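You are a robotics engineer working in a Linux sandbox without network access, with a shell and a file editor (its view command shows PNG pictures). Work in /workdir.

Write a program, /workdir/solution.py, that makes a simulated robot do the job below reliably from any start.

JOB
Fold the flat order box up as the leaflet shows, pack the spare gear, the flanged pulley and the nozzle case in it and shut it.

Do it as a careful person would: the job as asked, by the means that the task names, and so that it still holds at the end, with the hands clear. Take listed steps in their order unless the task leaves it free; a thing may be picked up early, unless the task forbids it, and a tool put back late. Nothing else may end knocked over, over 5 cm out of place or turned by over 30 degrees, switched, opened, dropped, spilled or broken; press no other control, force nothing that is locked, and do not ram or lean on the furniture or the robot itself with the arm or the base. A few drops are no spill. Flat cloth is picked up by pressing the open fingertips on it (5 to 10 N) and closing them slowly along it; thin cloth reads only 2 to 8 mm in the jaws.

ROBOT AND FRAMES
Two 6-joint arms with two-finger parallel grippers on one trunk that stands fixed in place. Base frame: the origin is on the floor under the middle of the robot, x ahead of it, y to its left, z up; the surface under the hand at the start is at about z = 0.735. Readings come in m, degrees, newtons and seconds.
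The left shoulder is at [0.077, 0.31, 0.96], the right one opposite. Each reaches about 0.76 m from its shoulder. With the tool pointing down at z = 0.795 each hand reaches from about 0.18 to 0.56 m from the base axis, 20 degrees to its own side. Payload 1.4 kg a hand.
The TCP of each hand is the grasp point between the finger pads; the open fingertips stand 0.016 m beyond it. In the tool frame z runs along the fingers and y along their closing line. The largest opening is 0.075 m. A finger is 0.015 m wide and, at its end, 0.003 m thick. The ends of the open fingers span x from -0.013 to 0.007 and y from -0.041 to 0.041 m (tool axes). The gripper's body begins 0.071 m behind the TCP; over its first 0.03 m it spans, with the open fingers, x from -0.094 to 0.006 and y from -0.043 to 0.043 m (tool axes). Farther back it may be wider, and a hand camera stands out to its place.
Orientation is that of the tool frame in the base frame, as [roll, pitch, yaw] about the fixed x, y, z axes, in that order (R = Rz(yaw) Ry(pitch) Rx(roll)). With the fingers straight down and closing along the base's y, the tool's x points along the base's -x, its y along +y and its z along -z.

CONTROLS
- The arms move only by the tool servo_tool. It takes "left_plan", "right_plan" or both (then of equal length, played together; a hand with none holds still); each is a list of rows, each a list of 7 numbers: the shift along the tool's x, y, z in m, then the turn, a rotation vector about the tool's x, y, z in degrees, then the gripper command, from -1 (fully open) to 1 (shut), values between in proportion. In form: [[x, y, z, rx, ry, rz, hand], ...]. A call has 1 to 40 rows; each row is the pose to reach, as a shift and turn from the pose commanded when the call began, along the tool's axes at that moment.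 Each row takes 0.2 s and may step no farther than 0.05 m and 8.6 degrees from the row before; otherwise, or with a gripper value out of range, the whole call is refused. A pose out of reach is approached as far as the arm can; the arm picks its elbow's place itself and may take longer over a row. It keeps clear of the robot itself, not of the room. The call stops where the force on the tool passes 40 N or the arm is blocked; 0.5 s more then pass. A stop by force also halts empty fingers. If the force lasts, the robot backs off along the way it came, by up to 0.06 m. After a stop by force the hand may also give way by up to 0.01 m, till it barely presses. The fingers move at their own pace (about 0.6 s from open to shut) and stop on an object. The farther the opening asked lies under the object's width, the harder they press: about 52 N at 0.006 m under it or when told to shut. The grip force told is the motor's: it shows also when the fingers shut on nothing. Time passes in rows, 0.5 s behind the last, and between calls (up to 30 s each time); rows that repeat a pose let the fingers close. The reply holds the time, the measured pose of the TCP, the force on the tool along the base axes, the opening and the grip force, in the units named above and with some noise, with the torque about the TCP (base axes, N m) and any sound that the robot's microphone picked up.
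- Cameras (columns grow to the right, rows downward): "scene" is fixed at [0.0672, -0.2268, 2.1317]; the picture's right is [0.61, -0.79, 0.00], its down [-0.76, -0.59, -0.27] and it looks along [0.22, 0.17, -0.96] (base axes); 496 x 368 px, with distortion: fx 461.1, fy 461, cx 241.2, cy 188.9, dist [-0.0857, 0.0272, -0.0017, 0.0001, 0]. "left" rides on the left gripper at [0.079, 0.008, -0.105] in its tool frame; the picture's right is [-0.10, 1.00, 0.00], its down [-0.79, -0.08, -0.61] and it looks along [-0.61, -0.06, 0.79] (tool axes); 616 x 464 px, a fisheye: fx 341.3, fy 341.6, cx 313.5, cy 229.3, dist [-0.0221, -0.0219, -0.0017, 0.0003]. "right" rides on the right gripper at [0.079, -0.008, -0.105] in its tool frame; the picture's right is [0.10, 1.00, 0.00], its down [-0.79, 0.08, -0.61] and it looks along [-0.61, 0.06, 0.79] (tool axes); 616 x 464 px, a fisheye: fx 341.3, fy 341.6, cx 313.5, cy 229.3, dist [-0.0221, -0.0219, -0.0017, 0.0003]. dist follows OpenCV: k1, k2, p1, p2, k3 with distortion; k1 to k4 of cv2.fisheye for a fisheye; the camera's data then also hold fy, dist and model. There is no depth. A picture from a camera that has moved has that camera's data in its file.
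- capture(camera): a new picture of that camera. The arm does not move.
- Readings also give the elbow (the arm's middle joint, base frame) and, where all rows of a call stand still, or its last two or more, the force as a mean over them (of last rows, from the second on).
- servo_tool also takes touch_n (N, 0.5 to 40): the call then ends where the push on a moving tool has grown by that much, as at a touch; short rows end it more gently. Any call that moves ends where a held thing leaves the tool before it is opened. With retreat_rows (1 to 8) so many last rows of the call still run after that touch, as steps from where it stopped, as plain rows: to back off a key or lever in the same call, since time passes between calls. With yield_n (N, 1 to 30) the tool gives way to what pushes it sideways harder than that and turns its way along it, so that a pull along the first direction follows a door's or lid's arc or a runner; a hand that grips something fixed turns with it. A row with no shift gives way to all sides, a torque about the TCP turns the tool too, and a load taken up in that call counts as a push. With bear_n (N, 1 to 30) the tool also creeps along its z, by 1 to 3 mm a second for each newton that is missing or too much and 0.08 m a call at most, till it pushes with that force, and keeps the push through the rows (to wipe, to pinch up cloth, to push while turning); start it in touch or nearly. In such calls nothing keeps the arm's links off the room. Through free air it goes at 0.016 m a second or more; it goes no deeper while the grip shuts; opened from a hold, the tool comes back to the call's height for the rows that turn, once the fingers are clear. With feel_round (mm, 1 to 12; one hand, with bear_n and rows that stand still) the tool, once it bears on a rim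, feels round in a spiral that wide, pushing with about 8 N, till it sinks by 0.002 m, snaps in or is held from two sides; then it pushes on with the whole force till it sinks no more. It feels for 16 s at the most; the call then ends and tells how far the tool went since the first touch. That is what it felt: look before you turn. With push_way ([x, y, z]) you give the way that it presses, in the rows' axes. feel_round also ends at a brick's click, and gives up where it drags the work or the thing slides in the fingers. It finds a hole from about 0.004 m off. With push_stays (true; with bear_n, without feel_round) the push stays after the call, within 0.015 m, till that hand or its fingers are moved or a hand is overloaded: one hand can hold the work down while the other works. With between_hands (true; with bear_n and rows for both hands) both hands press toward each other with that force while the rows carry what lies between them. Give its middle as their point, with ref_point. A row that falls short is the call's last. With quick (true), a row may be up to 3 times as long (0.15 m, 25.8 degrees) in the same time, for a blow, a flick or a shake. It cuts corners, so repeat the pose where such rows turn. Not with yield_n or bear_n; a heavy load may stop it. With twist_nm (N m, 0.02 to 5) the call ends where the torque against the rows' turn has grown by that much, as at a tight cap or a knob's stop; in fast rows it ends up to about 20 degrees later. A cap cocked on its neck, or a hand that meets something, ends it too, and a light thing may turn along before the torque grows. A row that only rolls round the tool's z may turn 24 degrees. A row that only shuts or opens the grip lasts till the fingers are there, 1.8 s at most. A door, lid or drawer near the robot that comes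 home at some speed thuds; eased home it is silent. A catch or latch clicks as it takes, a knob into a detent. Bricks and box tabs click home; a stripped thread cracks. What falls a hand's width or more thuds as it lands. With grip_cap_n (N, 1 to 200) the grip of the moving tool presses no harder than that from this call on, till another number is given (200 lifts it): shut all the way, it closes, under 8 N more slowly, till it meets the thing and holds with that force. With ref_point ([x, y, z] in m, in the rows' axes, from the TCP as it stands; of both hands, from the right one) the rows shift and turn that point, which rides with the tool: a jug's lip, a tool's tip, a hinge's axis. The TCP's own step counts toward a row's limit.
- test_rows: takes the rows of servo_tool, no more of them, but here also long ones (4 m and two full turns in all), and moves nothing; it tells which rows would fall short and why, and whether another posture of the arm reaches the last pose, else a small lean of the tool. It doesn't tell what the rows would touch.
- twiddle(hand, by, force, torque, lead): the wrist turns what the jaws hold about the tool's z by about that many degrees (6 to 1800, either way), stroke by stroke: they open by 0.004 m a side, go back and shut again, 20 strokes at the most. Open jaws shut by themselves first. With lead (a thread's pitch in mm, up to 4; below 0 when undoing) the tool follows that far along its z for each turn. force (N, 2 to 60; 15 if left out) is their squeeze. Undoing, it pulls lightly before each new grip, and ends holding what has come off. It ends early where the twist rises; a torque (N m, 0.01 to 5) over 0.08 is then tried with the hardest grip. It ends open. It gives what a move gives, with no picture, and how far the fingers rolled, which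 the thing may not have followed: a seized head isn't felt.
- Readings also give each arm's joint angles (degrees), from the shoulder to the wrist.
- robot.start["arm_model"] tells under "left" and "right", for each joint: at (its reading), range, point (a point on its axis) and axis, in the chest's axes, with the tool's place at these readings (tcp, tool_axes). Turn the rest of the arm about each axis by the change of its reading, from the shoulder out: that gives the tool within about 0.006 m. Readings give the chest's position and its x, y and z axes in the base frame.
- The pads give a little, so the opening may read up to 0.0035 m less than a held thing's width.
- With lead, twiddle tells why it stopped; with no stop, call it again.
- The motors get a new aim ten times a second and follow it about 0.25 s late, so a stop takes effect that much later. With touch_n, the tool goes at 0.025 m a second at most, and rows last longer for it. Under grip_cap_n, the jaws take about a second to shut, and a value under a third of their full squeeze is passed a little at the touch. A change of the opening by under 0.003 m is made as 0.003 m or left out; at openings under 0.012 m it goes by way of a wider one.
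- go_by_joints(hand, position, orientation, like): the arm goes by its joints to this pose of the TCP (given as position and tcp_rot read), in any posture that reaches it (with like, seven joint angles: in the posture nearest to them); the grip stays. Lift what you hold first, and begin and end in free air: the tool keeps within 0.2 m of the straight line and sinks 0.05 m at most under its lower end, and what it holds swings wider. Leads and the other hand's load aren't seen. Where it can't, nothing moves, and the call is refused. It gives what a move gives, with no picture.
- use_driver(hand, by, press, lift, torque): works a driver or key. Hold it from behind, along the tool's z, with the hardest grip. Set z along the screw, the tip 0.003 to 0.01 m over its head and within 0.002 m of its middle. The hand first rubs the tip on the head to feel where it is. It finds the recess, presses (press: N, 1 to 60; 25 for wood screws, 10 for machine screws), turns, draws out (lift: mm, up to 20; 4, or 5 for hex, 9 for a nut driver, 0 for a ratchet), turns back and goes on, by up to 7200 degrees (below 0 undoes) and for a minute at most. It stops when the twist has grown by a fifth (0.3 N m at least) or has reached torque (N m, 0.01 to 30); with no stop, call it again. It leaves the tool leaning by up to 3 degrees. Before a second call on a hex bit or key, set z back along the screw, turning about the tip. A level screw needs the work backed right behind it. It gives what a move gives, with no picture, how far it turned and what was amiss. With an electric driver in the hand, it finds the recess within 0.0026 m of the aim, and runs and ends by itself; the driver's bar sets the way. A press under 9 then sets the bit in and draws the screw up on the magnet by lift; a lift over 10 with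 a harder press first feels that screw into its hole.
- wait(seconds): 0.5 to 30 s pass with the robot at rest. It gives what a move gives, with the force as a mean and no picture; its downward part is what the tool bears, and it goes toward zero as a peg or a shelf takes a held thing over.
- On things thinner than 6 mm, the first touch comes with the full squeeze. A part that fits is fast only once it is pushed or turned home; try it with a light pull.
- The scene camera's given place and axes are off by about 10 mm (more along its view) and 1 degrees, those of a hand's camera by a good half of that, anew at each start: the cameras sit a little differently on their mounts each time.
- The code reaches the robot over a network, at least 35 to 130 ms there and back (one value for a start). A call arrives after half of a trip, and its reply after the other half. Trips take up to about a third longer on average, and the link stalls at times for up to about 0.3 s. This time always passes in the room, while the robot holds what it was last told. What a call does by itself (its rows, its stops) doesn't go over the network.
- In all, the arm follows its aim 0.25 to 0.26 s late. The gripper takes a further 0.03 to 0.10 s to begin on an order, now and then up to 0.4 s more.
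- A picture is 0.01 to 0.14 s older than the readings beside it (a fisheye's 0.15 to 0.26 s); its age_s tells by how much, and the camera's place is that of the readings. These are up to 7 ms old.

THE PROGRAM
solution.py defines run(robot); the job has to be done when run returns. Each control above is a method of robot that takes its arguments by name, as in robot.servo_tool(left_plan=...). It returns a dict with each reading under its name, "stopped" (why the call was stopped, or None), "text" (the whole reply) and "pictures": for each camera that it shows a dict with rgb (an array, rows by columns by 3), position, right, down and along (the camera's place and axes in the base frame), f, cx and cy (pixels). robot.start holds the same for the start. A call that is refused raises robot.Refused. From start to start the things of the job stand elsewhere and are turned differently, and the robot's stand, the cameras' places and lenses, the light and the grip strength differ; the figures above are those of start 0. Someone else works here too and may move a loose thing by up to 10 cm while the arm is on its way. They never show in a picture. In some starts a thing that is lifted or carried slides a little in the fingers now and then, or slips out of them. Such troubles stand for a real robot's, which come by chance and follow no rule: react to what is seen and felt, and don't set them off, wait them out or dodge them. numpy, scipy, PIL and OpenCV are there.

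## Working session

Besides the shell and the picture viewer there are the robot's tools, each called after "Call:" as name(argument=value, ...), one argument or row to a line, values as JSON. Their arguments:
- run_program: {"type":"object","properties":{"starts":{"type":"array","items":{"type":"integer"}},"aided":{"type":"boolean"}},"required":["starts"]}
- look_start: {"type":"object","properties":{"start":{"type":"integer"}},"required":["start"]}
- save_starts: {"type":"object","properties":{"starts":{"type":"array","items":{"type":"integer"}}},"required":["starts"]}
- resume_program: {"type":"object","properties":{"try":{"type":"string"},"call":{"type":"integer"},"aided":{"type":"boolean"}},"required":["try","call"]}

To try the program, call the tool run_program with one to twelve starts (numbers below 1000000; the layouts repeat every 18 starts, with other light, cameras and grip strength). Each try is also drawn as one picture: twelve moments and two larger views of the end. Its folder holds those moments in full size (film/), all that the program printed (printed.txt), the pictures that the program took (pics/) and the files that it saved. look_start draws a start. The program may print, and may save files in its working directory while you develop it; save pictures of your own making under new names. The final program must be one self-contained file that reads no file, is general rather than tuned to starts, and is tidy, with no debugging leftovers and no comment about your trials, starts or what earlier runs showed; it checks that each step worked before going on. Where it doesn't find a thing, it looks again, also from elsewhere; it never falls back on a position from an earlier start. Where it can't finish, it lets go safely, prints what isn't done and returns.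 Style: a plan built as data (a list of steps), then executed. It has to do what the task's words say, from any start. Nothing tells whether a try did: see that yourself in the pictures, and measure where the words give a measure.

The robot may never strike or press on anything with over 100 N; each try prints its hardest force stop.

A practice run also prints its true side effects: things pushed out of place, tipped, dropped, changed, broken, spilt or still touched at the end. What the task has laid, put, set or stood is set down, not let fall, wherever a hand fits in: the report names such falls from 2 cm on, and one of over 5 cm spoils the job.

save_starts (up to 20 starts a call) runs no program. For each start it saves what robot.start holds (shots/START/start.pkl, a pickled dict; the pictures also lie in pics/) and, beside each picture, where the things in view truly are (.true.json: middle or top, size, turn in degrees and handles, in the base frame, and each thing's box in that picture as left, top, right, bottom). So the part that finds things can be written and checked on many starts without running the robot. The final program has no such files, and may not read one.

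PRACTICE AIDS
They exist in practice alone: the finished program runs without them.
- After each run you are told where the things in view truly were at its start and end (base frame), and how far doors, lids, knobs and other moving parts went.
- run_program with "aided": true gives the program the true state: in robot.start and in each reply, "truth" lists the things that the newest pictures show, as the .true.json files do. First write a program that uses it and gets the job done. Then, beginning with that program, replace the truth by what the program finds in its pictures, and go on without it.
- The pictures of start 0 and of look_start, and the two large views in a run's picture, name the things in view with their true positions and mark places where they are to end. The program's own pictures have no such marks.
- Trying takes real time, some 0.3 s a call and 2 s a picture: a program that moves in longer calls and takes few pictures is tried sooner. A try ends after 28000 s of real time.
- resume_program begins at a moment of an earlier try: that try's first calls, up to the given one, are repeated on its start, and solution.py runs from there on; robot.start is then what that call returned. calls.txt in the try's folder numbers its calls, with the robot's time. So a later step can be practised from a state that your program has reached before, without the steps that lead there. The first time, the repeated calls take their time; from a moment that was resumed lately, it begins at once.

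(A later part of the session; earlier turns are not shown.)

```bash
cd /workdir; python3 lg.py 99 30 15:18 | head -40 | cut -c1-260; echo; python3 lg.py 99 31 23:26| cut -c1-260;  python3 lg.py 99 33 23:26| cut -c1-260; python3 lg.py 99 | tail -5
```

```text
15 fold the right wing in (call 302, 689s)
r305 n74 .91 rfe~89(6) lfe~89(6) | @436,-123,132 l=35 | E 13,-2,0 b-3 l+4
!! right hand out of reach, approached as far as the arm can: row 16 (row 16: the arm would meet the robot's body; short by 0.004 m and 5.0 degrees)
at q 80,-32,135,66,129,32 tip 179,-177,953 cam 56,-235,1010 wrist 86,-154,1114 84,-168,1187 other 38,63,61,31,83,-9
r310 n100 .95 rfe~89(6) rw~76 lfe~89(6) | b=31 l=33 rw=79 | E 12,-4,0
16 fold the left wing in (call 310, 722s)
r312 n70 .92 rfe~89(6) lfe~89(6) | E 12,-3,-1 l+4
r317 n179 .90 b~26 rfe~90(6) lfe~89(7) lw~85 | @434,-125,131 rbe=82 lw=81 | E 11,-3,0 lw+4
17 set the left wing (call 317, 748s)
r319 n81 .89 rfe~90(6) lfe~89(7) | E 10,-4,0 lw+4
r323 n95 .96 rfe~90(6) lfe~88(7) lw~95 | @433,-123,129 lw=95 | E 10,-4,0 l+5
18 set the right wing (call 323, 770s)
r326 n75 .91 rfe~90(6) lfe~88(7) | E 12,-3,-1
!! right hand out of reach, approached as far as the arm can: row 3 (row 3: the arm would meet the robot's body; short by 0.008 m and 0.0 degrees)
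at q 63,-37,161,32,101,-68 tip 210,-170,853 cam 215,-267,965 wrist 119,-186,1016 105,-213,1083 other 38,63,60,31,83,-10
RECOVER ['a move fell short']
!! right hand out of reach, approached as far as the arm can: row 1 (row 1: the arm would meet the robot's body; short by 0.007 m and 4.0 degrees)
at q 63,-36,161,31,101,-68 tip 211,-170,851 cam 216,-266,964 wrist 120,-185,1014 106,-211,1082 other 38,51,41,62,83,-9
r338 n126 .87 rfe~90(6) rw~80(10) lfe~88(7) | b=24 | E 13,-2,-1
r338 n127 .87 rfe~90(6) rw~80(10) lfe~88(7) | E 13,-2,-1
l341 n167 .90 rfe~90(6) rw~80(10) lfe~88(7) | E 12,-2,-1 l-3
r344 n74 .86 rfe~90(6) rw~81 lfe~88(7) | @433,-125,130 i=91 l=32 | E 11,-1,0
!! right hand out of reach, approached as far as the arm can: row 4 (row 4: the arm would meet the robot's body; short by 0.005 m and 0.0 degrees)
at q 60,-39,164,25,100,-71 tip 221,-166,850 cam 222,-268,956 wrist 122,-191,1007 104,-223,1071 other 39,63,59,32,82,-10
RECOVER ['a move fell short']
r356 n127 .86 rfe~90(6) rw~81(10) lfe~87(7) | E 10,-3,-1
r356 n127 .87 rfe~80(3) rw~81(10) lfe~86(7) | E 10,-2,-1
l359 n167 .93 rfe~85 rw~81(10) lfe~86 | E 10,-2,-1 l-4 rfe-5 lfe-4
r362 n73 .87 rw~80 | @432,-127,130 | E 11,-1,-1 rfe-5 lfe-4
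!! right hand out of reach, approached as far as the arm can: row 5 (row 5: the arm would meet the robot's body; short by 0.012 m and 0.0 degrees)
at q 60,-39,165,25,100,-71 tip 221,-165,849 cam 222,-268,955 wrist 122,-191,1006 104,-223,1071 other 39,63,58,32,82,-10
RECOVER ['a move fell short']
r374 n124 .87 rfe~85(10) rw~80(10) | E 10,-2,-1
r374 n126 .87 rfe~85(10) rw~80(10) | E 11,-2,-1
l377 n167 .93 rfe~86 rw~80(10) | E 10,-2,-1 b+3 l-4 rfe-3 lfe-4
r380 n73 .83 rw~81 | E 10,-1,0 rfe-3 lfe-4
!! right hand out of reach, approached as far as the arm can: row 5 (row 5: the arm would meet the robot's body; short by 0.004 m and 0.0 degrees)
at q 59,-35,164,22,100,-72 tip 226,-160,846 cam 227,-263,953 wrist 127,-186,1003 109,-217,1068 other 39,63,59,31,83,-11
RECOVER ['a move fell short']
r392 n126 .86 rw~81(10) | t=88 | E 11,-2,0

23 stand the back wall up (call 373, 902s)
l375 n174 .91 i~90(4) fl~50(3) | E -1,2,0 rfe+6
r378 n71 .88 i~90(4) | @398,-97,175 i=90 | E -2,4,0 rfe+6
r384 n106 .83 i~91(3) b~43 l~33 | b=42 fl=57 rbe=86 | E -3,2,0 fl-5 rfe+6
24 shut the lid (call 384, 927s)
l387 n49 .86 | @398,-94,175 | E -1,0,0 fl-5 rfe+6
r390 n75 .92 | E -2,1,0 l+4 fl-3 rfe+6
l395 n98 .91 t~87 l~64 | b=89 l=60 rbe=90 lbe=90 | E -3,1,0 i+3 b-5 l+6 fl-3 rfe+6
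l405 n137 .87 l~63 fl~75 lfe~89(6) | @397,-92,175 b=86 l=65 fl=71 | E -2,1,0 t-3 i+3 fl+4 rfe+6
l416 n89 .96 b~88 l~90 fl~88(5) lfe~89(6) | l=90 fl=89 | E -3,1,0 t-3 i+3
25 press the lid home (call 416, 979s)
LEFT []

23 stand the back wall up (call 455, 1055s)
l457 n148 .94 i~90(4) fl~51(3) lfe~88(8) | E -5,1,0 rfe-4 rbe+3
r460 n53 .94 i~90(4) lfe~88(8) | @398,-101,174 i=90 | E -5,3,0 rfe-5 rw+4
r466 n97 .90 i~91(3) b~46 l~34 rw~84 lfe~88(8) | b=43 l=38 fl=58 rbe=86 | E -4,1,0 t+4 fl-6 rfe-5
24 shut the lid (call 466, 1090s)
l469 n63 .87 lfe~88(8) | @397,-97,174 | E -5,1,0 t+4 fl-6 rfe-4
r472 n73 .94 l~38 lfe~88(8) | E -4,1,0 t+4 l+3 fl-4 rfe-4
l477 n109 .86 l~64 lfe~88(8) | b=87 l=65 rbe=89 lbe=89 | E -4,3,0 fl-3 rfe-4
l486 n147 .89 l~67 fl~71 lfe~88(8) | @396,-94,174 b=84 l=69 fl=70 | E -4,3,0 rfe-6
l498 n86 .92 b~88 l~90 fl~87(5) lfe~88(8) | b=87 l=91 fl=88 rw=88 ls=89 | E -4,1,0 rfe-5
25 press the lid home (call 498, 1147s)
LEFT []

31: [] [1] rs19, rs37, [2] rs34, ls19, ls34, [3] rs80, rs44, ls87 lfe-13 lbe-15, [4] rs83 rfe-12 rbe-11, rs92 rfe-22 rbe-25, [5] rs88 rfe82 rbe-21, [6] rbe83, [7] lbe80, lbe84, [8] lfe79, [9] t6, t9, [10] t63, [11] f44 t44, [12] f91 t82 i96, [13] [14] b36 l31 fl2, [15] { as far as the arm can: row 17 (row 17: the arm would meet the robot's body; short by 0.006 m and 6.0 degrees)} {82,-36,135,65,130,35 tip 178,-172,961 cam 52,-235,1009 wrist 80,-164,1121 77,-184,1193 other 38,61,63,26,83,-6} rw77, !r271:fl+7 [16] b29 lw78, [17] lw96, [18] {hed as far as the arm can: row 14 (row 14: the arm would meet the other arm; short by 0.007 m and 3.0 degrees)} {64,8,112,65,114,-72 tip 279,-113,929 cam 289,-132,1075 wrist 190,-40,1077 193,-34,1151 other 38,61,62,26,84,-5} rw84, {oached as far as the arm can: row 1 (row 1: the arm would meet the other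 arm; short by 0.01 m and 3.0 degrees)} {63,8,112,65,114,-72 tip 279,-113,931 cam 290,-132,1077 wrist 191,-39,1078 194,-33,1152 other 38,61,62,26,84,-5} <RECOVER ['a move fell short']> rw84, rw84, rw84, rw86, rw92, [19] b36 l32 fl49, [20] [21] [22] [23] fl50, b43 l33, [24] l64, l63 fl75, b88 l90 fl88, [25] <LEFT []>
32: [] [1] rs10, rs26, rs39, [2] rs41, ls8, ls25, ls38, [3] rs81, rs40, ls88 lfe-12 lbe-16, [4] rs83 rfe-10 rbe-11, rs87 rfe-16 rbe-16, [5] rfe82, [6] rbe82, [7] lbe80, lbe83, [8] lfe79, [9] t3, t7, t8, [10] t12, t60, [11] f39 t47, [12] f89 t80 i111, !l272:i+14 [13] [14] b32 l35 fl2, [15] { as far as the arm can: row 17 (row 17: the arm would meet the robot's body; short by 0.005 m and 6.0 degrees)} {83,-31,134,65,132,30 tip 182,-168,961 cam 60,-234,1011 wrist 78,-150,1115 76,-165,1188 other 40,62,62,26,86,-7} b28 rw77, [16] b24 l30 lw85, [17] lw89, [18] {ed as far as the arm can: row 5 (row 5: the arm would meet the robot's body; short by 0.009 m and 0.0 degrees)} {-30,162,19,104,-72 tip 227,-144,849 cam 228,-242,961 wrist 122,-168,1002 107,-200,1068 other 40,62,62,26,85,-8} <RECOVER ['a move fell short']> {hed as far as the arm can: row 1 (row 1: the arm would meet the robot's body; short by 0.01 m and 6.0 degrees)} {-29,162,19,104,-72 tip 227,-146,847 cam 228,-242,959 wrist 122,-168,1001 107,-199,1067 other 39,51,39,59,86,-7} rw80, rw80, rw80, rw81, rw90, [19] b30 l38 fl50, [20] [21] [22] fl50, [23] fl48, b43 l39, !r417:fl-8 [24] !l420:fl-8 l64, l66 fl73, b87 l89 fl88, [25] fl87, l92, <LEFT []>
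33: [] [1] rs20, rs34, [2] rs36, <RECOVER ['a move was stopped: stopped in row 1 (right hand): the force> ls2, ls2, <RECOVER ['a move was stopped: stopped in row 1 (right hand): the force> ls1, ls2, ls19, <RECOVER ['a move was stopped: stopped in row 5 (right hand): the force> ls21, ls22, ls37, [3] rs87, !l142:rs+9 rs45, ls90 lfe-21 lbe-22, [4] rs85 rfe-12 rbe-17, [5] rfe82, [6] rbe82, [7] lbe80, lbe84, [8] lfe79, [9] t4, t6, t9, [10] t13, t61, [11] f42 t44, [12] <RECOVER ['a move was stopped: stopped in row 10 (left hand): the arm w> f52, !r293:lfe-9 f52, !r293:lfe-9 !r296:lfe-9 rs83, !r302:lfe-9 !r304:lfe-9 !l307:lfe-9 f89 t82 i92, [13] [14] b32 l35 fl2, [15] rw74, !r356:l+7 [16] l30 lw84, !r363:fl+7 [17] !r365:fl+7 lw96, [18] {ed as far as the arm can: row 5 (row 5: the arm would meet the robot's body; short by 0.008 m and 0.0 degrees)} {4,-32,165,17,96,-79 tip 238,-159,840 cam 244,-261,947 wrist 141,-189,997 119,-219,1062 other 39,60,66,22,84,-4} <RECOVER ['a move fell short']> {ed as far as the arm can: row 1 (row 1: the arm would meet the robot's body; short by 0.005 m and 3.0 degrees)} {4,-32,165,17,96,-79 tip 238,-159,840 cam 244,-261,947 wrist 141,-189,997 119,-219,1061 other 39,46,46,55,84,-3} rw76, rw76, rw76, rw77, rw95, [19] b31 l35 fl50, [20] ?l415.74 [21] !l438:l+7 [22] [23] fl51, b46 l34 rw84, [24] l38, l64, l67 fl71, b88 l90 fl87, [25] <LEFT []>
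34: [] [1] rs21, rs37, [2] rs38, ls13, ls30, [3] rs85, rs45, ls87 lfe-12 lbe-19, !r117:lbe-7 [4] lbe-15, rs83 rfe-9 rbe-10, rs90 rfe-22 rbe-23, [5] rfe82, [6] rbe82, [7] ls86 lbe79, lbe83, [8] lfe80, [9] t4, t7, t9, [10] t62, [11] f40 t45, [12] f89 t83 i91, !l252:rfe+8 [13] [14] b26 l33 fl1, [15] {hed as far as the arm can: row 5 (row 5: the arm would meet the robot's body; short by 0.01 m and 0.0 degrees)} {,-33,164,20,94,-83 tip 241,-166,843 cam 249,-265,953 wrist 145,-194,1002 122,-222,1067 other 40,61,64,23,84,-8} <RECOVER ['a move fell short']> {ed as far as the arm can: row 1 (row 1: the arm would meet the robot's body; short by 0.004 m and 2.0 degrees)} {,-33,164,20,94,-83 tip 241,-167,842 cam 249,-265,952 wrist 145,-194,1001 122,-222,1066 other 39,48,42,57,84,-8} rw1, rw1, rw1, rw1, {ed as far as the arm can: row 6 (row 6: the arm would meet the robot's body; short by 0.005 m and 2.0 degrees)} {4,-40,142,40,97,-2 tip 239,-161,942 cam 130,-248,991 wrist 167,-198,1111 133,-230,1170 other 40,60,64,23,85,-7} l29 rw76, !r301:fl+7 [16] !r303:fl+7 b30 l25 lw81, [17] lw93, [18] {ed as far as the arm can: row 5 (row 5: the arm would meet the robot's body; short by 0.004 m and 0.0 degrees)} {2,-39,168,17,94,-82 tip 239,-164,844 cam 242,-271,946 wrist 136,-202,996 111,-235,1058 other 40,60,64,23,85,-8} <RECOVER ['a move fell short']> rw78, rw78, rw78, rw79, rw93, [19] b31 l31 fl53, [20] [21] lw96, [22] [23] fl51, b42 l37, !r409:fl-7 [24] !l412:fl-7 l66, l67 fl72, b87 l89 fl88, [25] fl86, l94, <LEFT []>
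35: [] ?r3.47 ?r5.67 [1] rs12, rs29, rs31, rs53, [2] rs53, ls4, ls22, ls35, [3] rs89, !l128:rs+10 rs52, ls87 lfe-14 lbe-13, [4] lfe-9, rs83 rfe-8 rbe-17, !r158:rbe-8 !r160:rbe-8 rs87 rfe-13 rbe-13, [5] rfe82, [6] rbe82, [7] lbe80, lbe83, [8] lfe79, [9] t-0, t3, t6, t9, [10] t58, [11] f39 t47, [12] f89 t82 i96, [13] [14] { as far as the arm can: row 12 (row 12: the arm would meet the robot's body; short by 0.003 m and 0.0 degrees)} {-48,139,48,108,1 tip 261,-247,980 cam 122,-281,1015 wrist 161,-240,1138 119,-266,1194 other 55,57,68,44,117,69} b31 l34 fl1, [15] l29 rw76, [16] l26 lw82, [17] lw94, [18] l28 rw85, b25 rw93, [19] b29 l34 fl55, [20] [21] !l393:l+8 !l400:l+8 [22] [23] fl50, b44 l35 rw94, !r427:fl-9 [24] !l430:fl-9 fl55, l67, l69 fl66, b88 l95 fl88, [25] <LEFT []>
```

```bash
cd /workdir; cat src/3_see.py
```

```text
# ---------------------------------------------------------------- what is known

ARM = {'left': slice(0, len(ERROR_MEAN)), 'right': slice(len(ERROR_MEAN), 2 * len(ERROR_MEAN))}
BOX = slice(2 * len(ERROR_MEAN), 2 * len(ERROR_MEAN) + 3 + len(CREASES))
PLACE = BOX.start + np.arange(3)
ANGLE = {name: BOX.start + 3 + index for index, name in enumerate(CREASES)}


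class Belief:
    """The errors of both arms and the state of the box, with their covariance."""

    def __init__(self):
        self.mean = np.r_[ERROR_MEAN, ERROR_MEAN, np.zeros(3 + len(CREASES))]
        self.cov = np.diag(np.r_[ERROR_SPREAD, ERROR_SPREAD, np.full(3 + len(CREASES), 0.2)] ** 2)

    def reset(self, index, mean, spread):
        """Forget what is known of some values."""
        index = np.arange(len(self.mean))[index]
        self.cov[index], self.cov[:, index] = 0, 0
        self.mean[index], self.cov[index, index] = mean, np.square(spread)

    def but(self, index, mean, spread):
        other = Belief()
        other.mean, other.cov = self.mean.copy(), self.cov.copy()
        other.reset(index, mean, spread)
        return other

    def loosen(self, index, spread):
        self.cov[index, index] += np.square(spread)

    def spread(self, index):
        return np.sqrt(np.diag(self.cov)[index])

    def root(self):
        values, vectors = np.linalg.eigh(self.cov)
        return vectors * np.sqrt(np.maximum(values, 1e-12))

    def fused(self, slopes, misses):
        """The belief after measurements of unit noise, given by their slopes and by how far the mean misses them."""
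        root, after = self.root(), Belief()
        scaled = slopes @ root
        inner = np.linalg.inv(np.eye(len(root)) + scaled.T @ scaled)
        after.mean = self.mean + root @ inner @ scaled.T @ misses
        after.cov = root @ inner @ root.T
        return after


# ---------------------------------------------------------------- the box's edges

CUT, CREASE, SLOT = range(3)
SLOTS = [((34, -69), (68, -69)), ((-68, -69), (-34, -69))]


def box_edges():
    """Short pieces of the card's lines: their kind, panel, middle and half length, on the flat blank."""
    def pieces(a, b):
        count = round(np.hypot(*np.subtract(b, a)) / 12)
        half = np.r_[np.subtract(b, a), 0] / max(1, 2 * count)
        return [(np.r_[a, CARD / 2] + half * (2 * k + 1), half) for k in range(count)]

    def on_crease(point, name):
        _, origin, way, outline = PANELS[name]
        ends = [corner @ np.flip(way) for corner in np.array(outline) if abs((corner - origin) @ way) < 0.2]
        return abs((point[:2] - origin) @ way) < 0.2 and min(ends) < point[:2] @ np.flip(way) < max(ends)

    rows = [(SLOT, 0, *piece) for slot in SLOTS for piece in pieces(*slot)]
    for index, (name, (parent, _, _, outline)) in enumerate(PANELS.items()):
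        for a, b in zip(outline, outline[1:] + outline[:1]):
            for middle, half in pieces(a, b):
                if not any(PANELS[child][0] == name and on_crease(middle, child) for child in CREASES):
                    rows.append((CREASE if parent and on_crease(middle, name) else CUT, index, middle, half))
    return [np.array(column) for column in zip(*rows)]


def lineage(name):
    return [name] + lineage(PANELS[name][0]) if name else []


EDGE_KIND, EDGE_PANEL, EDGE_MIDDLE, EDGE_HALF = box_edges()
PARENT = np.array([list(PANELS).index(parent or name) for name, (parent, *_) in PANELS.items()])
RIDES = np.array([[crease in lineage(name) for crease in CREASES] for name in PANELS])
SLABS = [np.unique(ConvexHull([(*corner, z) for corner in outline for z in (0, CARD)]).equations.round(6), axis=0)
         for *_, outline in PANELS.values()]


def hidden(box, eye, points):
    """Which points lie behind a panel."""
    behind = np.zeros(len(points), bool)
    for name, planes in zip(PANELS, SLABS):
        near, far = (box.local(p, name) @ planes[:, :3].T + planes[:, 3] + 0.4 for p in (eye, points))
        cross = near / (near - far + 1e-9)
        enter = np.where(near > 0, np.where(far > 0, 2, cross), 0).max(1)
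        behind |= enter < np.where((near <= 0) & (far > 0), cross, 1).min(1)
    return behind


def screened(balls, eye, points):
    """Which points lie behind one of the balls."""
    sight, centres = points - eye, balls[:, :3] - eye
    part = np.clip(centres @ sight.T / (sight * sight).sum(1), 0, 1)
    return (np.linalg.norm(part[..., None] * sight - centres[:, None], axis=2) < balls[:, 3:]).any(0)


def visible_edges(box, eye):
    """The pieces of line that show from a point: middle, half length, panel, and whether each is a dark streak."""
    rots, shifts = (np.array(part) for part in zip(*(box.frames[name] for name in PANELS)))
    middle = np.einsum('nij,nj->ni', rots[EDGE_PANEL], EDGE_MIDDLE) * MM + shifts[EDGE_PANEL]
    half = np.einsum('nij,nj->ni', rots[EDGE_PANEL], EDGE_HALF) * MM
    own = rots[EDGE_PANEL, :, 2]
    normal = unit(own + (EDGE_KIND == CREASE)[:, None] * rots[PARENT[EDGE_PANEL], :, 2] + 1e-9)
    cosine = np.maximum(0.5, (normal * own).sum(1, keepdims=True))
    streak = (EDGE_KIND != CUT) & (cosine[:, 0] > 0.98)
    upper, lower = middle + normal / cosine * CARD / 2 * MM, middle - normal * CARD / 2 * MM
    above, below = ~hidden(box, eye, upper), ~hidden(box, eye, lower) & ~streak
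    sight = eye - middle
    apart = np.abs((unit(np.cross(half, sight)) * (upper - lower)).sum(1)) / np.linalg.norm(sight, axis=1)
    merged = above & below & (apart < 0.007)
    upper[merged] = middle[merged]
    index = np.r_[np.flatnonzero(above), np.flatnonzero(below & ~merged)]
    return np.r_[upper[above], lower[below & ~merged]], half[index], EDGE_PANEL[index], streak[index]


# ---------------------------------------------------------------- a hand camera's picture

FINGER = np.array([(x, y, -back) for back, *span, thick in ((0, -7, 5, 2.5), (28, -28, 7, 7), (63, -54, 9, 20),
                                                            (79, -60, 10, 23)) for x in span for y in (0, thick)]) * MM
PALM = np.array(list(product((-94, 0), np.linspace(-47, 47, 5), (-80, -112)))) * MM
REACH = 48


@dataclass
class Lines:
    """Pieces of line in a picture, with the pixels to a mm, their shifts with the state, and how much each counts."""
    centre: np.ndarray
    along: np.ndarray
    across: np.ndarray
    streak: np.ndarray
    scale: np.ndarray
    slopes: np.ndarray
    weight: np.ndarray


class View:
    """A hand camera's picture, and how the box would show in it for a given state."""

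    def __init__(self, picture, hand, other):
        self.picture, self.arm, self.errors = picture, hand.arm, ARM[hand.name]
        place, rot = lens_pose(picture)
        rot = rot @ self.arm.mount[1].T
        self.q = self.arm.solve(place - rot @ self.arm.mount[0], rot, hand.q)[0]
        self.load = self.arm.load(self.q, hand.force)
        self.twists = self.lens_twists(self.arm.errors)
        self.free, self.balls = self.free_pixels(hand.gap), other.arm.true_hull(other.q)
        levels = np.log(picture['rgb'].astype(np.float32) + 4)
        tint = levels[..., 0] - levels[..., 2]
        smooth = cv2.GaussianBlur(tint, (0, 0), 1.5)
        usual = np.median(np.r_[smooth[self.free & (smooth > 0.25)], 0.6])
        brown = (smooth > 0.45 * usual) & (smooth < 1.7 * usual)
        self.layers = np.dstack([levels.mean(2), 0.7 * tint, self.free, brown]).astype(np.float32)

    def lens(self, errors):
        tip, rot = self.arm.true_pose(self.q, errors, self.load)
        place, axes = self.arm.true_mount(errors)
        return tip + rot @ place, rot @ axes

    def lens_twists(self, errors):
        """How the world seems to shift and turn with each of the arm's errors."""
        eye, axes = self.lens(errors)
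        moved = [self.lens(errors + 0.01 * step) for step in np.eye(len(errors))]
        spins = np.radians([to_vector(rot @ axes.T) for _, rot in moved])
        return -100 * np.c_[[place - eye for place, _ in moved] - np.cross(spins, eye), spins]

    def pixels(self, state, points):
        eye, axes = self.lens(state[self.errors])
        return project(self.picture, (points - eye) @ axes)

    def free_pixels(self, gap):
        """Where neither the lens's rim nor the hand itself is in the way."""
        taken = np.uint8(cv2.blur(self.picture['rgb'].max(2), (5, 5)) < 7)
        cv2.circle(taken, (taken.shape[1] // 2, taken.shape[0] // 2), taken.shape[1] // 2, 0, -1)
        place, axes = self.arm.true_mount()
        for part in PALM, FINGER + Y * gap / 2, (FINGER + Y * gap / 2) * [1, -1, 1]:
            cv2.fillConvexPoly(taken, cv2.convexHull(np.int32(project(self.picture, (part - place) @ axes))), 1)
        return cv2.dilate(taken, np.ones((9, 9))) == 0

    def sample(self, pixels):
        flat = pixels.reshape(len(pixels), -1, 2).astype(np.float32)
        return cv2.remap(self.layers, flat, None, cv2.INTER_LINEAR).reshape(*pixels.shape[:-1], -1)

    def lines(self, box, eye, axes):
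        """The box's pieces of line that show from a camera pose."""
        found = visible_edges(box, eye)
        shown = self.sample(project(self.picture, (found[0] - eye) @ axes)[:, None])[:, 0, 2] > 0.9
        points, halves, panels, streaks = (part[shown & ~screened(self.balls, eye, found[0])] for part in found)
        centre = project(self.picture, (points - eye) @ axes)
        slope = np.stack([project(self.picture, (points + 1e-5 * axis - eye) @ axes) - centre for axis in np.eye(3)], 2)
        along = np.einsum('nij,nj->ni', slope, halves) * 1e5
        length = np.linalg.norm(along, axis=1, keepdims=True) + 1e-9
        across, along = along[:, ::-1] * [1, -1] / length, along * np.clip(length, 4, 14) / length
        pull = np.einsum('ni,nij->nj', across, slope) * 1e5
        wrench = np.c_[pull, np.cross(points, pull)]
        slopes = np.zeros((len(points), BOX.stop))
        slopes[:, self.errors] = wrench @ self.twists.T
        slopes[:, BOX] = wrench @ box.twists().T * np.c_[np.ones((len(points), 3)), RIDES[panels]]
        apart = centre - centre[:, None]
        overlap = np.maximum(0, 1 - np.abs(np.einsum('nmi,ni->nm', apart, unit(along + 1e-9))) / np.clip(2 * length, 8, 28))
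        crowd = (overlap * np.exp(-(np.einsum('nmi,ni->nm', apart, across) / 4) ** 2)).sum(1)
        return Lines(centre, along, across, streaks, np.linalg.norm(pull, axis=1) * MM, slopes,
                     np.minimum(1, length[:, 0] / 4) / crowd)

    def marks(self, lines):
        """Steps or dark streaks beside each piece of line: how far off they lie, and the odds that each is the line."""
        offsets = np.arange(-REACH, REACH + 1)
        strips = self.sample(lines.centre[:, None, None] + offsets[:, None, None] * lines.across[:, None, None]
                             + np.linspace(-1, 1, 11)[:, None] * lines.along[:, None, None])
        light, tint, free, brown = np.moveaxis(strips.mean(2), 2, 0)
        steps = np.hypot(*(gaussian_filter1d(layer, 1, order=1) - gaussian_filter1d(layer, 4, order=1)
                           for layer in (light, tint))) * 3.3
        dips = np.array([gaussian_filter1d(light, width, order=2) * 3 * width ** 2 for width in (1.2, 2, 3.3)])
        dips = dips[np.digitize(lines.scale, (1.2, 2.2)), np.arange(len(light))]
        signal = np.where(lines.streak[:, None], dips, steps)
        fit = (minimum_filter1d(free, 5) > 0.95) & (maximum_filter1d(brown, 7) > 0.7)
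        peaks = np.where(fit & (signal >= maximum_filter1d(signal, 3)), signal, 0)[:, 1:-1].clip(0)
        rows, best = np.arange(len(signal))[:, None], np.argsort(-peaks, axis=1)[:, :8]
        before, at, after = (signal[rows, best + shift] for shift in range(3))
        marks = offsets[best + 1] + 0.5 * (before - after) / np.minimum(before - 2 * at + after, -1e-9)
        height = peaks[rows, best]
        rivals = np.minimum(1, peaks[:, None] / (height[..., None] + 1e-9)) ** 3
        return marks, np.log(2 * REACH / (1 + rivals.sum(2)) * height ** 3 / (height ** 3 + 0.04 ** 3) + 1e-9)


MISS = 0.3


@dataclass
class Match:
    """Lines that shift in proportion to a state of unit covariance, each belonging to one of its marks or to none."""
    slopes: np.ndarray
    marks: np.ndarray
    gains: np.ndarray
    noise: np.ndarray
    weight: np.ndarray

    def propose(self, order, slack, beam=30):
        """A likely state, found by taking the lines one by one and keeping the best few choices."""
        size = self.slopes.shape[1]
        means, covs, scores = np.zeros((1, size)), np.eye(size)[None], np.zeros(1)
        probes = self.slopes[order[:12]].T
        for line in order:
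            lever = covs @ self.slopes[line]
            variance = (lever @ self.slopes[line] + self.noise[line] ** 2 + slack ** 2)[:, None]
            misses = self.marks[line] - (means @ self.slopes[line])[:, None]
            odds = self.gains[line] - 0.5 * (misses ** 2 / variance + np.log(2 * np.pi * variance))
            odds = scores[:, None] + self.weight[line] * np.c_[odds, np.full(len(means), np.log(MISS))]
            old, mark = np.divmod(np.argsort(-odds, axis=None)[:3 * beam], odds.shape[1])
            gain = lever[old] / variance[old] * (mark < misses.shape[1])[:, None]
            means = means[old] + gain * misses[old, mark % misses.shape[1], None]
            cells = np.round(means @ probes / 4) @ np.sqrt(np.arange(probes.shape[1]) + 2.1)
            kept = np.sort(np.unique(cells, return_index=True)[1])[:beam]
            old = old[kept]
            means, covs, scores = means[kept], covs[old] - gain[kept, :, None] * lever[old, None], odds[old, mark[kept]]
        return means[0]

    def refine(self, state, slack):
        """The nearest best state: its score, itself, and each line's odds, weight and wanted shift."""
        for extra in slack, slack / 2, 0, 0:
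            width = np.hypot(self.noise, extra)[:, None]
            odds = np.exp(self.gains - 0.5 * ((self.marks - (self.slopes @ state)[:, None]) / width) ** 2) / (2.5 * width)
            total = odds.sum(1) + MISS
            weight = np.sqrt(self.weight * odds.sum(1) / total / 3) / width[:, 0]
            shifts = (odds * self.marks).sum(1) / (odds.sum(1) + 1e-12)
            scaled = self.slopes * weight[:, None]
            state = np.linalg.solve(np.eye(len(state)) + scaled.T @ scaled, scaled.T @ (shifts * weight))
        return self.weight @ np.log(total) / 3 - state @ state / 2, state, total, weight, shifts


@dataclass
class Fit:
    """A belief after a picture, how well it explains the picture, and the share of its lines that were found."""
    belief: Belief
    score: float = 0
    share: float = 0
    lines: float = 0


def fit_box(view, belief, guess):
    """Lay the box's lines on the picture, beginning near a guess."""
    state, chance = guess.mean, np.random.default_rng(0)
    for prior, slack, proposals in (guess, 3, 4), (guess, 1.5, 2), (belief, 1, 0), (belief, 0, 0):
        lines = view.lines(Box(state[BOX]), *view.lens(state[view.errors]))
        if len(lines.weight) < 5:
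            return Fit(belief)
        root, shifts, (marks, gains) = prior.root(), lines.slopes @ (state - prior.mean), view.marks(lines)
        _, sizes, axes = np.linalg.svd(lines.slopes @ root, full_matrices=False)
        basis = root @ axes[sizes > min(0.5, 0.5 * sizes[0])].T
        match = Match(lines.slopes @ basis, marks + shifts[:, None], gains, np.hypot(0.8, 0.5 * lines.scale), lines.weight)
        starts = [np.linalg.lstsq(match.slopes, shifts, rcond=None)[0]] + [
            match.propose(np.argsort(chance.exponential(1 / lines.weight))[:60], slack / 2) for _ in range(proposals)]
        score, best, total, weight, shifts = max((match.refine(start, slack) for start in starts), key=lambda r: r[0])
        state = prior.mean + basis @ best
    return Fit(belief.fused(lines.slopes * weight[:, None], shifts * weight), score,
               np.average(total > 1, weights=lines.weight), lines.weight.sum())


def best_fit(view, belief, earlier):
    """Fit the box as expected, shifted, as it was earlier, and with other angles of each crease that is in doubt."""
    doubts = [index for index in ANGLE.values() if belief.spread(index) > 3.5]
    expected, spread = belief.mean[doubts], np.maximum(6, belief.spread(doubts))

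    def attempt(best, prior, guess, cost):
        fit = fit_box(view, prior, guess)
        return replace(fit, score=fit.score - cost) if fit.score - cost > best.score else best

    def bend(best, angles, narrow):
        return attempt(best, belief.but(doubts, angles, spread), belief.but(doubts, angles, np.where(narrow, 3.5, spread)),
                       1 + np.minimum(0.5 * ((angles - expected) / spread) ** 2, 4).sum())

    best = fit_box(view, belief, belief)
    for angles in between(expected, earlier[doubts], int(np.abs(earlier[doubts] - expected).max(initial=0) / 15)):
        best = bend(best, angles, False)
    for single, index in zip(np.eye(len(doubts), dtype=bool), doubts):
        for angle in range(-20, 121, 14) if belief.spread(index) > 7 else belief.mean[index] + np.array([-8, 8]):
            best = bend(best, np.where(single, angle, best.belief.mean[doubts]), single)
    shifted = belief.but(doubts, best.belief.mean[doubts], spread)
    shifted.loosen(PLACE, [12, 12, 4])
    return attempt(best, shifted, shifted, 6)


def doubt_left(view, belief, way, creases):
    """How unsure the angles of some creases would stay after a look from a pose, a slanting view counting most."""
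    place, axes = view.arm.true_mount()
    lines = view.lines(Box(belief.mean[BOX]), way.tip + way.rot @ place, way.rot @ axes)
    index = [ANGLE[name] for name in creases]
    slopes = lines.slopes / np.hypot(0.8, 0.5 * lines.scale)[:, None]
    slopes[:, index] /= np.hypot(1, np.linalg.norm(slopes[:, index], axis=1, keepdims=True) / 0.5)
    after = belief.fused(slopes * np.sqrt(lines.weight / 3)[:, None], np.zeros(len(slopes)))
    return np.log(after.spread(index) + 0.3).mean()


def line_maps(view):
    """For each of twelve directions, how much more a line shows near a pixel than round about."""
    light, tint, free, brown = np.moveaxis(view.layers, 2, 0)
    usable = cv2.erode(free, np.ones((11, 11))) * cv2.dilate(brown, np.ones((7, 7)))
    y, x = np.mgrid[-10:11, -10:11]
    maps = []
    for cos, sin in polar(np.arange(0, 180, 15)).T:
        along, across = x * cos + y * sin, y * cos - x * sin
        bell = np.exp(-0.5 * ((along / 4) ** 2 + (across / 1.4) ** 2))
        step, dip = bell * across, bell * (across ** 2 - np.average(across ** 2, weights=bell))
        step, dip = step * 2 / np.abs(step).sum(), dip * 2 / np.abs(dip).sum()
        signal = np.maximum(np.hypot(cv2.filter2D(light, -1, step), cv2.filter2D(tint, -1, step)),
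                            1.5 * cv2.filter2D(light, -1, dip))
        near = cv2.GaussianBlur(cv2.dilate(usable * signal / (signal + 0.04), np.ones((7, 7))), (0, 0), 2)
        maps.append(np.pad((near - cv2.GaussianBlur(near, (0, 0), 14))[1:-1, 1:-1] * usable[1:-1, 1:-1], 1))
    return np.array(maps)


def search_box(view, belief, swing):
    """Look for the box far round its believed place, and turned by up to swing degrees."""
    maps, (eye, axes) = line_maps(view), view.lens(belief.mean[view.errors])
    steps, yaws = np.arange(-133, 134, 7), np.arange(-swing, swing, 3.5)
    shifts = np.float32(np.array(list(product(steps, steps, [0]))) * MM @ axes)[:, None]
    scores = []
    for yaw in yaws:
        middles, halves = visible_edges(Box(belief.mean[BOX] + yaw * np.eye(BOX.stop - BOX.start)[2]), eye)[:2]
        a, b = (project(view.picture, np.float32((ends[::2] - eye) @ axes) + shifts)
                for ends in (middles - halves, middles + halves))
        column, row = np.clip((a + b + 1) / 2, 0, np.array(maps.shape[:0:-1]) - 1).astype(int).T
        scores.append(maps[np.round(heading((b - a).T) / 15).astype(int) % 12, row, column].sum(0))
    scores = np.reshape(scores, (len(yaws), len(steps), len(steps)))
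    peaks = np.where(scores == maximum_filter(scores, 5), scores, -np.inf)
    fits = []
    for k, i, j in zip(*np.unravel_index(np.argsort(-peaks, axis=None)[:6], peaks.shape)):
        place = belief.mean[PLACE] + [steps[i], steps[j], yaws[k]]
        fits.append(fit_box(view, belief.but(PLACE, place, [60, 60, 30]), belief.but(PLACE, place, [8, 8, 3])))
    return max(fits, key=lambda fit: fit.score)


def see_fingertips(view, belief, gap):
    """The belief after measuring where the open fingertips show in their own camera; None if they are not clear."""
    def corners(errors):
        place, axes = view.arm.true_mount(errors)
        return project(view.picture, (np.array([[0.0045, s * (gap / 2 + 0.002), 0] for s in (1, -1)]) - place) @ axes)

    errors, found = belief.mean[view.errors], []
    for column, row in corners(errors).round().astype(int):
        window = view.layers[row - 35:row + 45, column - 40:column + 40]
        tint = cv2.resize(cv2.GaussianBlur(window[..., 1], (0, 0), 0.6), None, fx=4, fy=4, interpolation=cv2.INTER_CUBIC)
        labels = cv2.connectedComponents(np.uint8(tint < np.percentile(tint, (3, 60)).mean()))[1]
        rows, columns = np.nonzero(labels == np.bincount(labels[-1], minlength=2)[1:].argmax() + 1)
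        if not 24 < rows.min(initial=999) < 260 or window[:rows.min() // 4, :, 3].mean() < 0.97:
            return None
        if np.ptp(columns[rows < rows.min() + 40]) > 60 or np.ptp(columns[rows < rows.min() + 16]) < 8:
            return None
        found.append([columns[rows < rows.min() + 8].mean() / 4 + column - 40.4, rows.min() / 4 + row - 35.25])
    for _ in range(2):
        slopes = np.zeros((4, len(belief.mean)))
        slopes[:, view.errors] = np.array([(corners(errors + 0.01 * step) - corners(errors)).ravel() * 100
                                           for step in np.eye(len(errors))]).T
        misses = (found - corners(errors)).ravel() + slopes[:, view.errors] @ (errors - belief.mean[view.errors])
        after = belief.fused(slopes, misses)
        errors = after.mean[view.errors]
    surprise = np.sum(np.linalg.solve(belief.root(), after.mean - belief.mean) ** 2)
    return after if surprise + np.sum((found - corners(errors)) ** 2) < 22 else None


# ---------------------------------------------------------------- the parts

@dataclass
class Part:
    """A part's length and width, the height of the middle of its coloured body, and a test for its colour."""
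    length: float
    width: float
    height: float
    colour: object


@dataclass
class Sighting:
    """The point under the middle of a part, and the heading of its longer side."""
    foot: np.ndarray
    yaw: float


PARTS = {
    'spare gear': Part(0.043, 0.043, 0.009, lambda red, blue: (blue > 0.3) & (red > 0.02)),
    'flanged pulley': Part(0.044, 0.044, 0.009, lambda red, blue: (red < -0.4) & (blue > -0.25)),
    'nozzle case': Part(0.06, 0.038, 0.013, lambda red, blue: (red > 0.52) & (blue < -0.1)),
}
BOARD = 0.011


def see_part(view, part):
    """Where a part lies on the table, the board or the box's floor, if the picture shows it."""
    red, green, blue = np.moveaxis(np.log(cv2.GaussianBlur(view.picture['rgb'].astype(np.float32), (0, 0), 1) + 4), 2, 0)
    mask = cv2.morphologyEx(np.uint8(part.colour(red - green, blue - green) & view.free), cv2.MORPH_OPEN, np.ones((3, 3)))
    outlines = cv2.findContours(cv2.morphologyEx(mask, cv2.MORPH_CLOSE, np.ones((7, 7))), cv2.RETR_EXTERNAL,
                                cv2.CHAIN_APPROX_NONE)[0]
    eye, axes = view.lens(view.arm.errors)
    for outline in sorted(outlines, key=cv2.contourArea, reverse=True)[:6]:
        rays = sight_lines(view.picture, outline[:, 0]) @ axes.T
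        rim = outline[:, 0] + 0.5 * (outline[:, 0] - outline[:, 0].mean(0))
        free, brown = view.sample(rim[:, None])[:, 0, 2:].T
        base = TABLE + (CARD * MM / 2 if free @ brown > 0.7 * free.sum() else BOARD)
        if rays[:, 2].max() < -0.3:
            points = eye + rays * (base + part.height - eye[2]) / rays[:, 2:]
            centre, sides, angle = cv2.minAreaRect(np.float32(points[:, :2]))
            if 0.25 < np.prod(sides) / part.length / part.width < 2.3 and 0.27 < centre[0] < 0.68 and abs(centre[1]) < 0.6:
                return Sighting(np.r_[centre, base], angle + 90 * (sides[1] > sides[0]))
    return None
```

```bash
cd /workdir; ls; ls dev /tmp/*.py; cat dry.py; grep -rhoE "the arm would [a-z' ]+" runs/*/*/log.txt tries/*/log.txt */log.txt 2>/dev/null | sort | uniq -c
```

```text
b.py
dev
dry.py
exp
lg.py
m0.png
m1.png
m2.png
pics
runs
shots
solution.py
src
start0
/tmp/pin.py
/tmp/scan.py
/tmp/snip.py
/tmp/t1.py
/tmp/t2.py
/tmp/t3.py
/tmp/t4.py
/tmp/t5.py
/tmp/t6.py
/tmp/t7.py
/tmp/t8.py
/tmp/t9.py

dev:
a_geom.py
an1.py
avg.npy
avg.py
b_ctrl.py
c_dev.py
cal3.py
cal_12.pkl
cal_3.pkl
cal_3.py
cal_7.pkl
cam.py
crop.py
dry.py
e_ops.py
env.py
fit0.py
fr.py
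kfit.py
kin.py
l.sh
l2.sh
lib0.py
load.py
m.sh
mk.sh
mont.py
p1.py
p10.py
p2.py
p3.py
p4.py
p5.py
p6.py
p7.py
p8.py
p9.py
plot.py
r.sh
s1.py
tips.py
tools.py
trk.py
z_dev_cheat.py
import sys,pickle,json,os,numpy as np
os.makedirs('/tmp/dry',exist_ok=True); os.chdir('/tmp/dry')
N={'__name__':'__main__'}; exec(open('/workdir/solution.py').read(),N)
from scipy.spatial.transform import Rotation
S=int(sys.argv[1]) if len(sys.argv)>1 else 3
T={}; exec(open('/workdir/dev/tools.py').read(),T)
class Fake:
    class Refused(Exception): pass
    def __init__(s):
        s.start=pickle.load(open('/workdir/shots/%d/start.pkl'%S,'rb')); s.start['truth']=sum((json.load(open('/workdir/shots/%d/pics/000_%s.true.json'%(S,c)))['things'] for c in('scene','left','right')),[])
        s.r=dict(s.start); s.r['text']='time'; s.r.pop('truth'); s.arm={h:N['Arm'](s.start,h) for h in N['HANDS']}; s.n=0
    def servo_tool(s,**k):
        s.r=dict(s.r); s.n+=1; near=99; bad=None; s.r['text']='time'
        for h in N['HANDS']:
            pl=k.get(h+'_plan')
            if not pl: continue
            p,R=N['read_pose'](s.r,h); q=np.array(s.r[h+'_joint angles'])[N['JOINTS']]
            for row in pl:
                o='left' if h=='right' else 'right'; ap=T['apart'](*sum(([q,0.04] if x==h else [np.array(s.r[o+'_joint angles'])[N['JOINTS']],s.r[o+'_gripper_width']] for x in('left','right')),[])); near=min(near,ap)
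                row=np.array(row); p2=p+R@row[:3]; R2=R@N['from_vector'](row[3:6]); q,m=s.arm[h].solve(p2,R2,q)
                if m>1e-3 or (q<s.arm[h].low).any() or (q>s.arm[h].high).any(): bad=(h,(p2*1e3).round(),q.round())
            s.r[h+'_position']=p2; s.r[h+'_tcp_rot']=Rotation.from_matrix(R2).as_euler('xyz',degrees=True); s.r[h+'_joint angles']=np.insert(q,2,0); s.r[h+'_gripper_width']=max((0.043 if N['JOB'] and 20<=N['JOB'][0].index<=22 else 0.009) if h=='left' else 0.003,(1-row[6])/2*0.075)
        if near<int(os.environ.get('AP',24)): N['say']('   ** call',s.n,'apart %d'%near)
        if bad: N['say']('   ** out of reach',*bad)
        return s.r
    def capture(s,camera): return dict(s.r,pictures=s.start['pictures'])
    def wait(s,seconds): return s.r
    def go_by_joints(s,**k): return s.r
N['OPT'].update(dry=True,resume=None,verbose=False)
exec('''
def _best(view,belief,earlier):
    b=belief.but(BOX,belief.mean[BOX],0.7); n=BOX.start; b.reset(slice(0,n),b.mean[:n],np.r_[ERROR_SPREAD,ERROR_SPREAD]*0.1); return Fit(b,50,1,100)
def search_box(view,belief,swing): return Fit(belief.but(PLACE,truth_state(JOB[0].T)[:3] if swing>90 else belief.mean[PLACE],1))
def see_fingertips(view,belief,gap): return belief
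def _part(view,part):
    s=JOB[0]; name=[k for k in PARTS if PARTS[k] is part][0]; t=s.T[name]
    if s.parts.get(name) and np.linalg.norm(s.left.tip[:2]-s.box.origin[:2])<0.1: return Sighting(s.box.origin,0)
    return Sighting(np.r_[t['centre'][:2],0.746],t['yaw'])
''',N)
def watch(f):
    def g(job,hand,way,height,settle=0):
        rows=N['copy'](hand).route([way],height); worst={}; b=job.box
        for q,w,_ in rows:
            t,R=hand.arm.true_pose(q)
            for k,d in T['clear'](b,t,R,max(float(w),0.001),8).items():
                if k[1]!='table': worst[k]=min(worst.get(k,99),d)
        if worst: N['say']('   ** travel',hand.name[0],{'%s/%s'%k:round(d) for k,d in worst.items()})
        f(job,hand,way,height,settle)
    return g
N['Rig'].travel=watch(N['Rig'].travel)
if len(sys.argv)>2: exec(sys.argv[2],N)
old=N['seat_tabs']
def seat(job): job.clicks=2; old(job)
for st in N['PLAN']:
    if st.action is old: st.action=seat
r=Fake(); N['run'](r); print('dry run: calls',r.n)
out=''
for l in open('log.txt'): out+=('\n'+l.split('(')[0][:30] if l[0]!=' ' and l[0].isdigit() else ' '+l.strip())
print(out)
```

```bash
cd /workdir; ls runs | tail -3; ls runs/099*; grep -rhoE "the arm would [a-z' ]+" runs/*/log.txt runs/*/*/log.txt 2>/dev/null | sort | uniq -c; grep -h -A1 "robot's body" runs/*/log.txt runs/*/*/log.txt 2>/dev/null | grep "at q" | sort -u | cut -c1-150; cat /tmp/scan.py | head -40
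```

```text
099_start33
099_start34
099_start35
runs/099_start30:
calls.txt
ck_00.pkl
ck_01.pkl
ck_02.pkl
ck_03.pkl
ck_04.pkl
ck_05.pkl
ck_06.pkl
ck_07.pkl
ck_08.pkl
ck_09.pkl
ck_10.pkl
ck_11.pkl
ck_12.pkl
ck_13.pkl
ck_14.pkl
ck_15.pkl
ck_16.pkl
ck_17.pkl
ck_18.pkl
film
film.png
log.txt
looks.pkl
pics
printed.txt
solution.py

runs/099_start31:
calls.txt
ck_00.pkl
ck_01.pkl
ck_02.pkl
ck_03.pkl
ck_04.pkl
ck_05.pkl
ck_06.pkl
ck_07.pkl
ck_08.pkl
ck_09.pkl
ck_10.pkl
ck_11.pkl
ck_12.pkl
ck_13.pkl
ck_14.pkl
ck_15.pkl
ck_16.pkl
ck_17.pkl
ck_18.pkl
ck_19.pkl
ck_20.pkl
ck_21.pkl
ck_22.pkl
ck_23.pkl
ck_24.pkl
ck_25.pkl
film
film.png
log.txt
looks.pkl
pics
printed.txt
solution.py

runs/099_start32:
calls.txt
ck_00.pkl
ck_01.pkl
ck_02.pkl
ck_03.pkl
ck_04.pkl
ck_05.pkl
ck_06.pkl
ck_07.pkl
ck_08.pkl
ck_09.pkl
ck_10.pkl
ck_11.pkl
ck_12.pkl
ck_13.pkl
ck_14.pkl
ck_15.pkl
ck_16.pkl
ck_17.pkl
ck_18.pkl
ck_19.pkl
ck_20.pkl
ck_21.pkl
ck_22.pkl
ck_23.pkl
ck_24.pkl
ck_25.pkl
film
film.png
log.txt
looks.pkl
pics
printed.txt
solution.py

runs/099_start33:
calls.txt
ck_00.pkl
ck_01.pkl
ck_02.pkl
ck_03.pkl
ck_04.pkl
ck_05.pkl
ck_06.pkl
ck_07.pkl
ck_08.pkl
ck_09.pkl
ck_10.pkl
ck_11.pkl
ck_12.pkl
ck_13.pkl
ck_14.pkl
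ck_15.pkl
ck_16.pkl
ck_17.pkl
ck_18.pkl
ck_19.pkl
ck_20.pkl
ck_21.pkl
ck_22.pkl
ck_23.pkl
ck_24.pkl
ck_25.pkl
film
film.png
log.txt
looks.pkl
pics
printed.txt
solution.py

runs/099_start34:
calls.txt
ck_00.pkl
ck_01.pkl
ck_02.pkl
ck_03.pkl
ck_04.pkl
ck_05.pkl
ck_06.pkl
ck_07.pkl
ck_08.pkl
ck_09.pkl
ck_10.pkl
ck_11.pkl
ck_12.pkl
ck_13.pkl
ck_14.pkl
ck_15.pkl
ck_16.pkl
ck_17.pkl
ck_18.pkl
ck_19.pkl
ck_20.pkl
ck_21.pkl
ck_22.pkl
ck_23.pkl
ck_24.pkl
ck_25.pkl
film
film.png
log.txt
looks.pkl
pics
printed.txt
solution.py

runs/099_start35:
calls.txt
ck_00.pkl
ck_01.pkl
ck_02.pkl
ck_03.pkl
ck_04.pkl
ck_05.pkl
ck_06.pkl
ck_07.pkl
ck_08.pkl
ck_09.pkl
ck_10.pkl
ck_11.pkl
ck_12.pkl
ck_13.pkl
ck_14.pkl
ck_15.pkl
ck_16.pkl
ck_17.pkl
ck_18.pkl
ck_19.pkl
ck_20.pkl
ck_21.pkl
ck_22.pkl
ck_23.pkl
ck_24.pkl
ck_25.pkl
film
film.png
log.txt
looks.pkl
pics
printed.txt
solution.py
     31 the arm would meet the other arm
     28 the arm would meet the robot's body
   at q 31,-48,139,48,108,1 tip 261,-247,980 cam 122,-281,1015 wrist 161,-240,1138 119,-266,1194 other 55,57,68,44,117,69
   at q 44,-40,142,40,97,-2 tip 239,-161,942 cam 130,-248,991 wrist 167,-198,1111 133,-230,1170 other 40,60,64,23,85,-7
   at q 51,-33,164,20,94,-83 tip 241,-166,843 cam 249,-265,953 wrist 145,-194,1002 122,-222,1067 other 40,61,64,23,84,-8
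   at q 51,-33,164,20,94,-83 tip 241,-167,842 cam 249,-265,952 wrist 145,-194,1001 122,-222,1066 other 39,48,42,57,84,-8
   at q 52,-39,168,17,94,-82 tip 239,-164,844 cam 242,-271,946 wrist 136,-202,996 111,-235,1058 other 40,60,64,23,85,-8
   at q 54,-32,165,17,96,-79 tip 238,-159,840 cam 244,-261,947 wrist 141,-189,997 119,-219,1061 other 39,46,46,55,84,-3
   at q 54,-32,165,17,96,-79 tip 238,-159,840 cam 244,-261,947 wrist 141,-189,997 119,-219,1062 other 39,60,66,22,84,-4
   at q 58,-35,164,22,99,-72 tip 227,-164,845 cam 227,-266,953 wrist 129,-188,1003 110,-218,1068 other 39,64,57,33,82,-11
   at q 58,-37,164,23,99,-72 tip 225,-164,847 cam 226,-267,953 wrist 128,-190,1005 109,-221,1069 other 39,64,57,33,82,-11
   at q 59,-35,164,21,100,-72 tip 227,-161,845 cam 227,-264,952 wrist 129,-186,1003 110,-217,1068 other 39,64,56,33,82,-11
   at q 59,-35,164,22,100,-72 tip 226,-160,846 cam 227,-263,953 wrist 127,-186,1003 109,-217,1068 other 39,63,59,31,83,-11
   at q 60,-39,164,25,100,-71 tip 221,-166,850 cam 222,-268,956 wrist 122,-191,1007 104,-223,1071 other 39,63,59,32,82,-10
   at q 60,-39,165,25,100,-71 tip 221,-165,849 cam 222,-268,955 wrist 122,-191,1006 104,-223,1071 other 39,63,58,32,82,-10
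   at q 63,-36,161,31,101,-68 tip 211,-170,851 cam 216,-266,964 wrist 120,-185,1014 106,-211,1082 other 38,51,41,62,83,-9
   at q 63,-37,161,32,101,-68 tip 210,-170,853 cam 215,-267,965 wrist 119,-186,1016 105,-213,1083 other 38,63,60,31,83,-10
   at q 65,-29,162,19,104,-72 tip 227,-146,847 cam 228,-242,959 wrist 122,-168,1001 107,-199,1067 other 39,51,39,59,86,-7
   at q 65,-30,162,19,104,-72 tip 227,-144,849 cam 228,-242,961 wrist 122,-168,1002 107,-200,1068 other 40,62,62,26,85,-8
   at q 80,-32,135,66,129,32 tip 179,-177,953 cam 56,-235,1010 wrist 86,-154,1114 84,-168,1187 other 38,63,61,31,83,-9
   at q 82,-36,135,65,130,35 tip 178,-172,961 cam 52,-235,1009 wrist 80,-164,1121 77,-184,1193 other 38,61,63,26,83,-6
   at q 83,-31,134,65,132,30 tip 182,-168,961 cam 60,-234,1011 wrist 78,-150,1115 76,-165,1188 other 40,62,62,26,86,-7
import pickle,sys,os
os.chdir('/tmp/dry'); exec(open('/workdir/solution.py').read())
class R: start=pickle.load(open('/workdir/shots/3/start.pkl','rb'))
class Stop(Exception): pass
class J(Base):
    def park(s,h): pass
    def near(s,*a,**k): raise Stop
j=J(R); j.left.q=j.left.arm.posture(PARKS['left'].tip,PARKS['left'].rot)
def m(f,state,*a,**ang):
    j.belief.mean[BOX]=np.r_[state,[ang.get(k.replace(' ','_'),0) for k in CREASES]]
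    try: f(j,*a)
    except Stop: return '%3d'%j.chosen[0]
for x,y in((452,-180),(465,-180),(475,-180),(455,-168),(465,-168),(475,-168)):
    print(x,y,'prise',*[m(prise,(x,y,w),'right side') for w in(147,180,200,212)],'carry',*[m(carry_blank,(x,y,w),ASKEW,right_side=35) for w in(147,180,200,212)])
```

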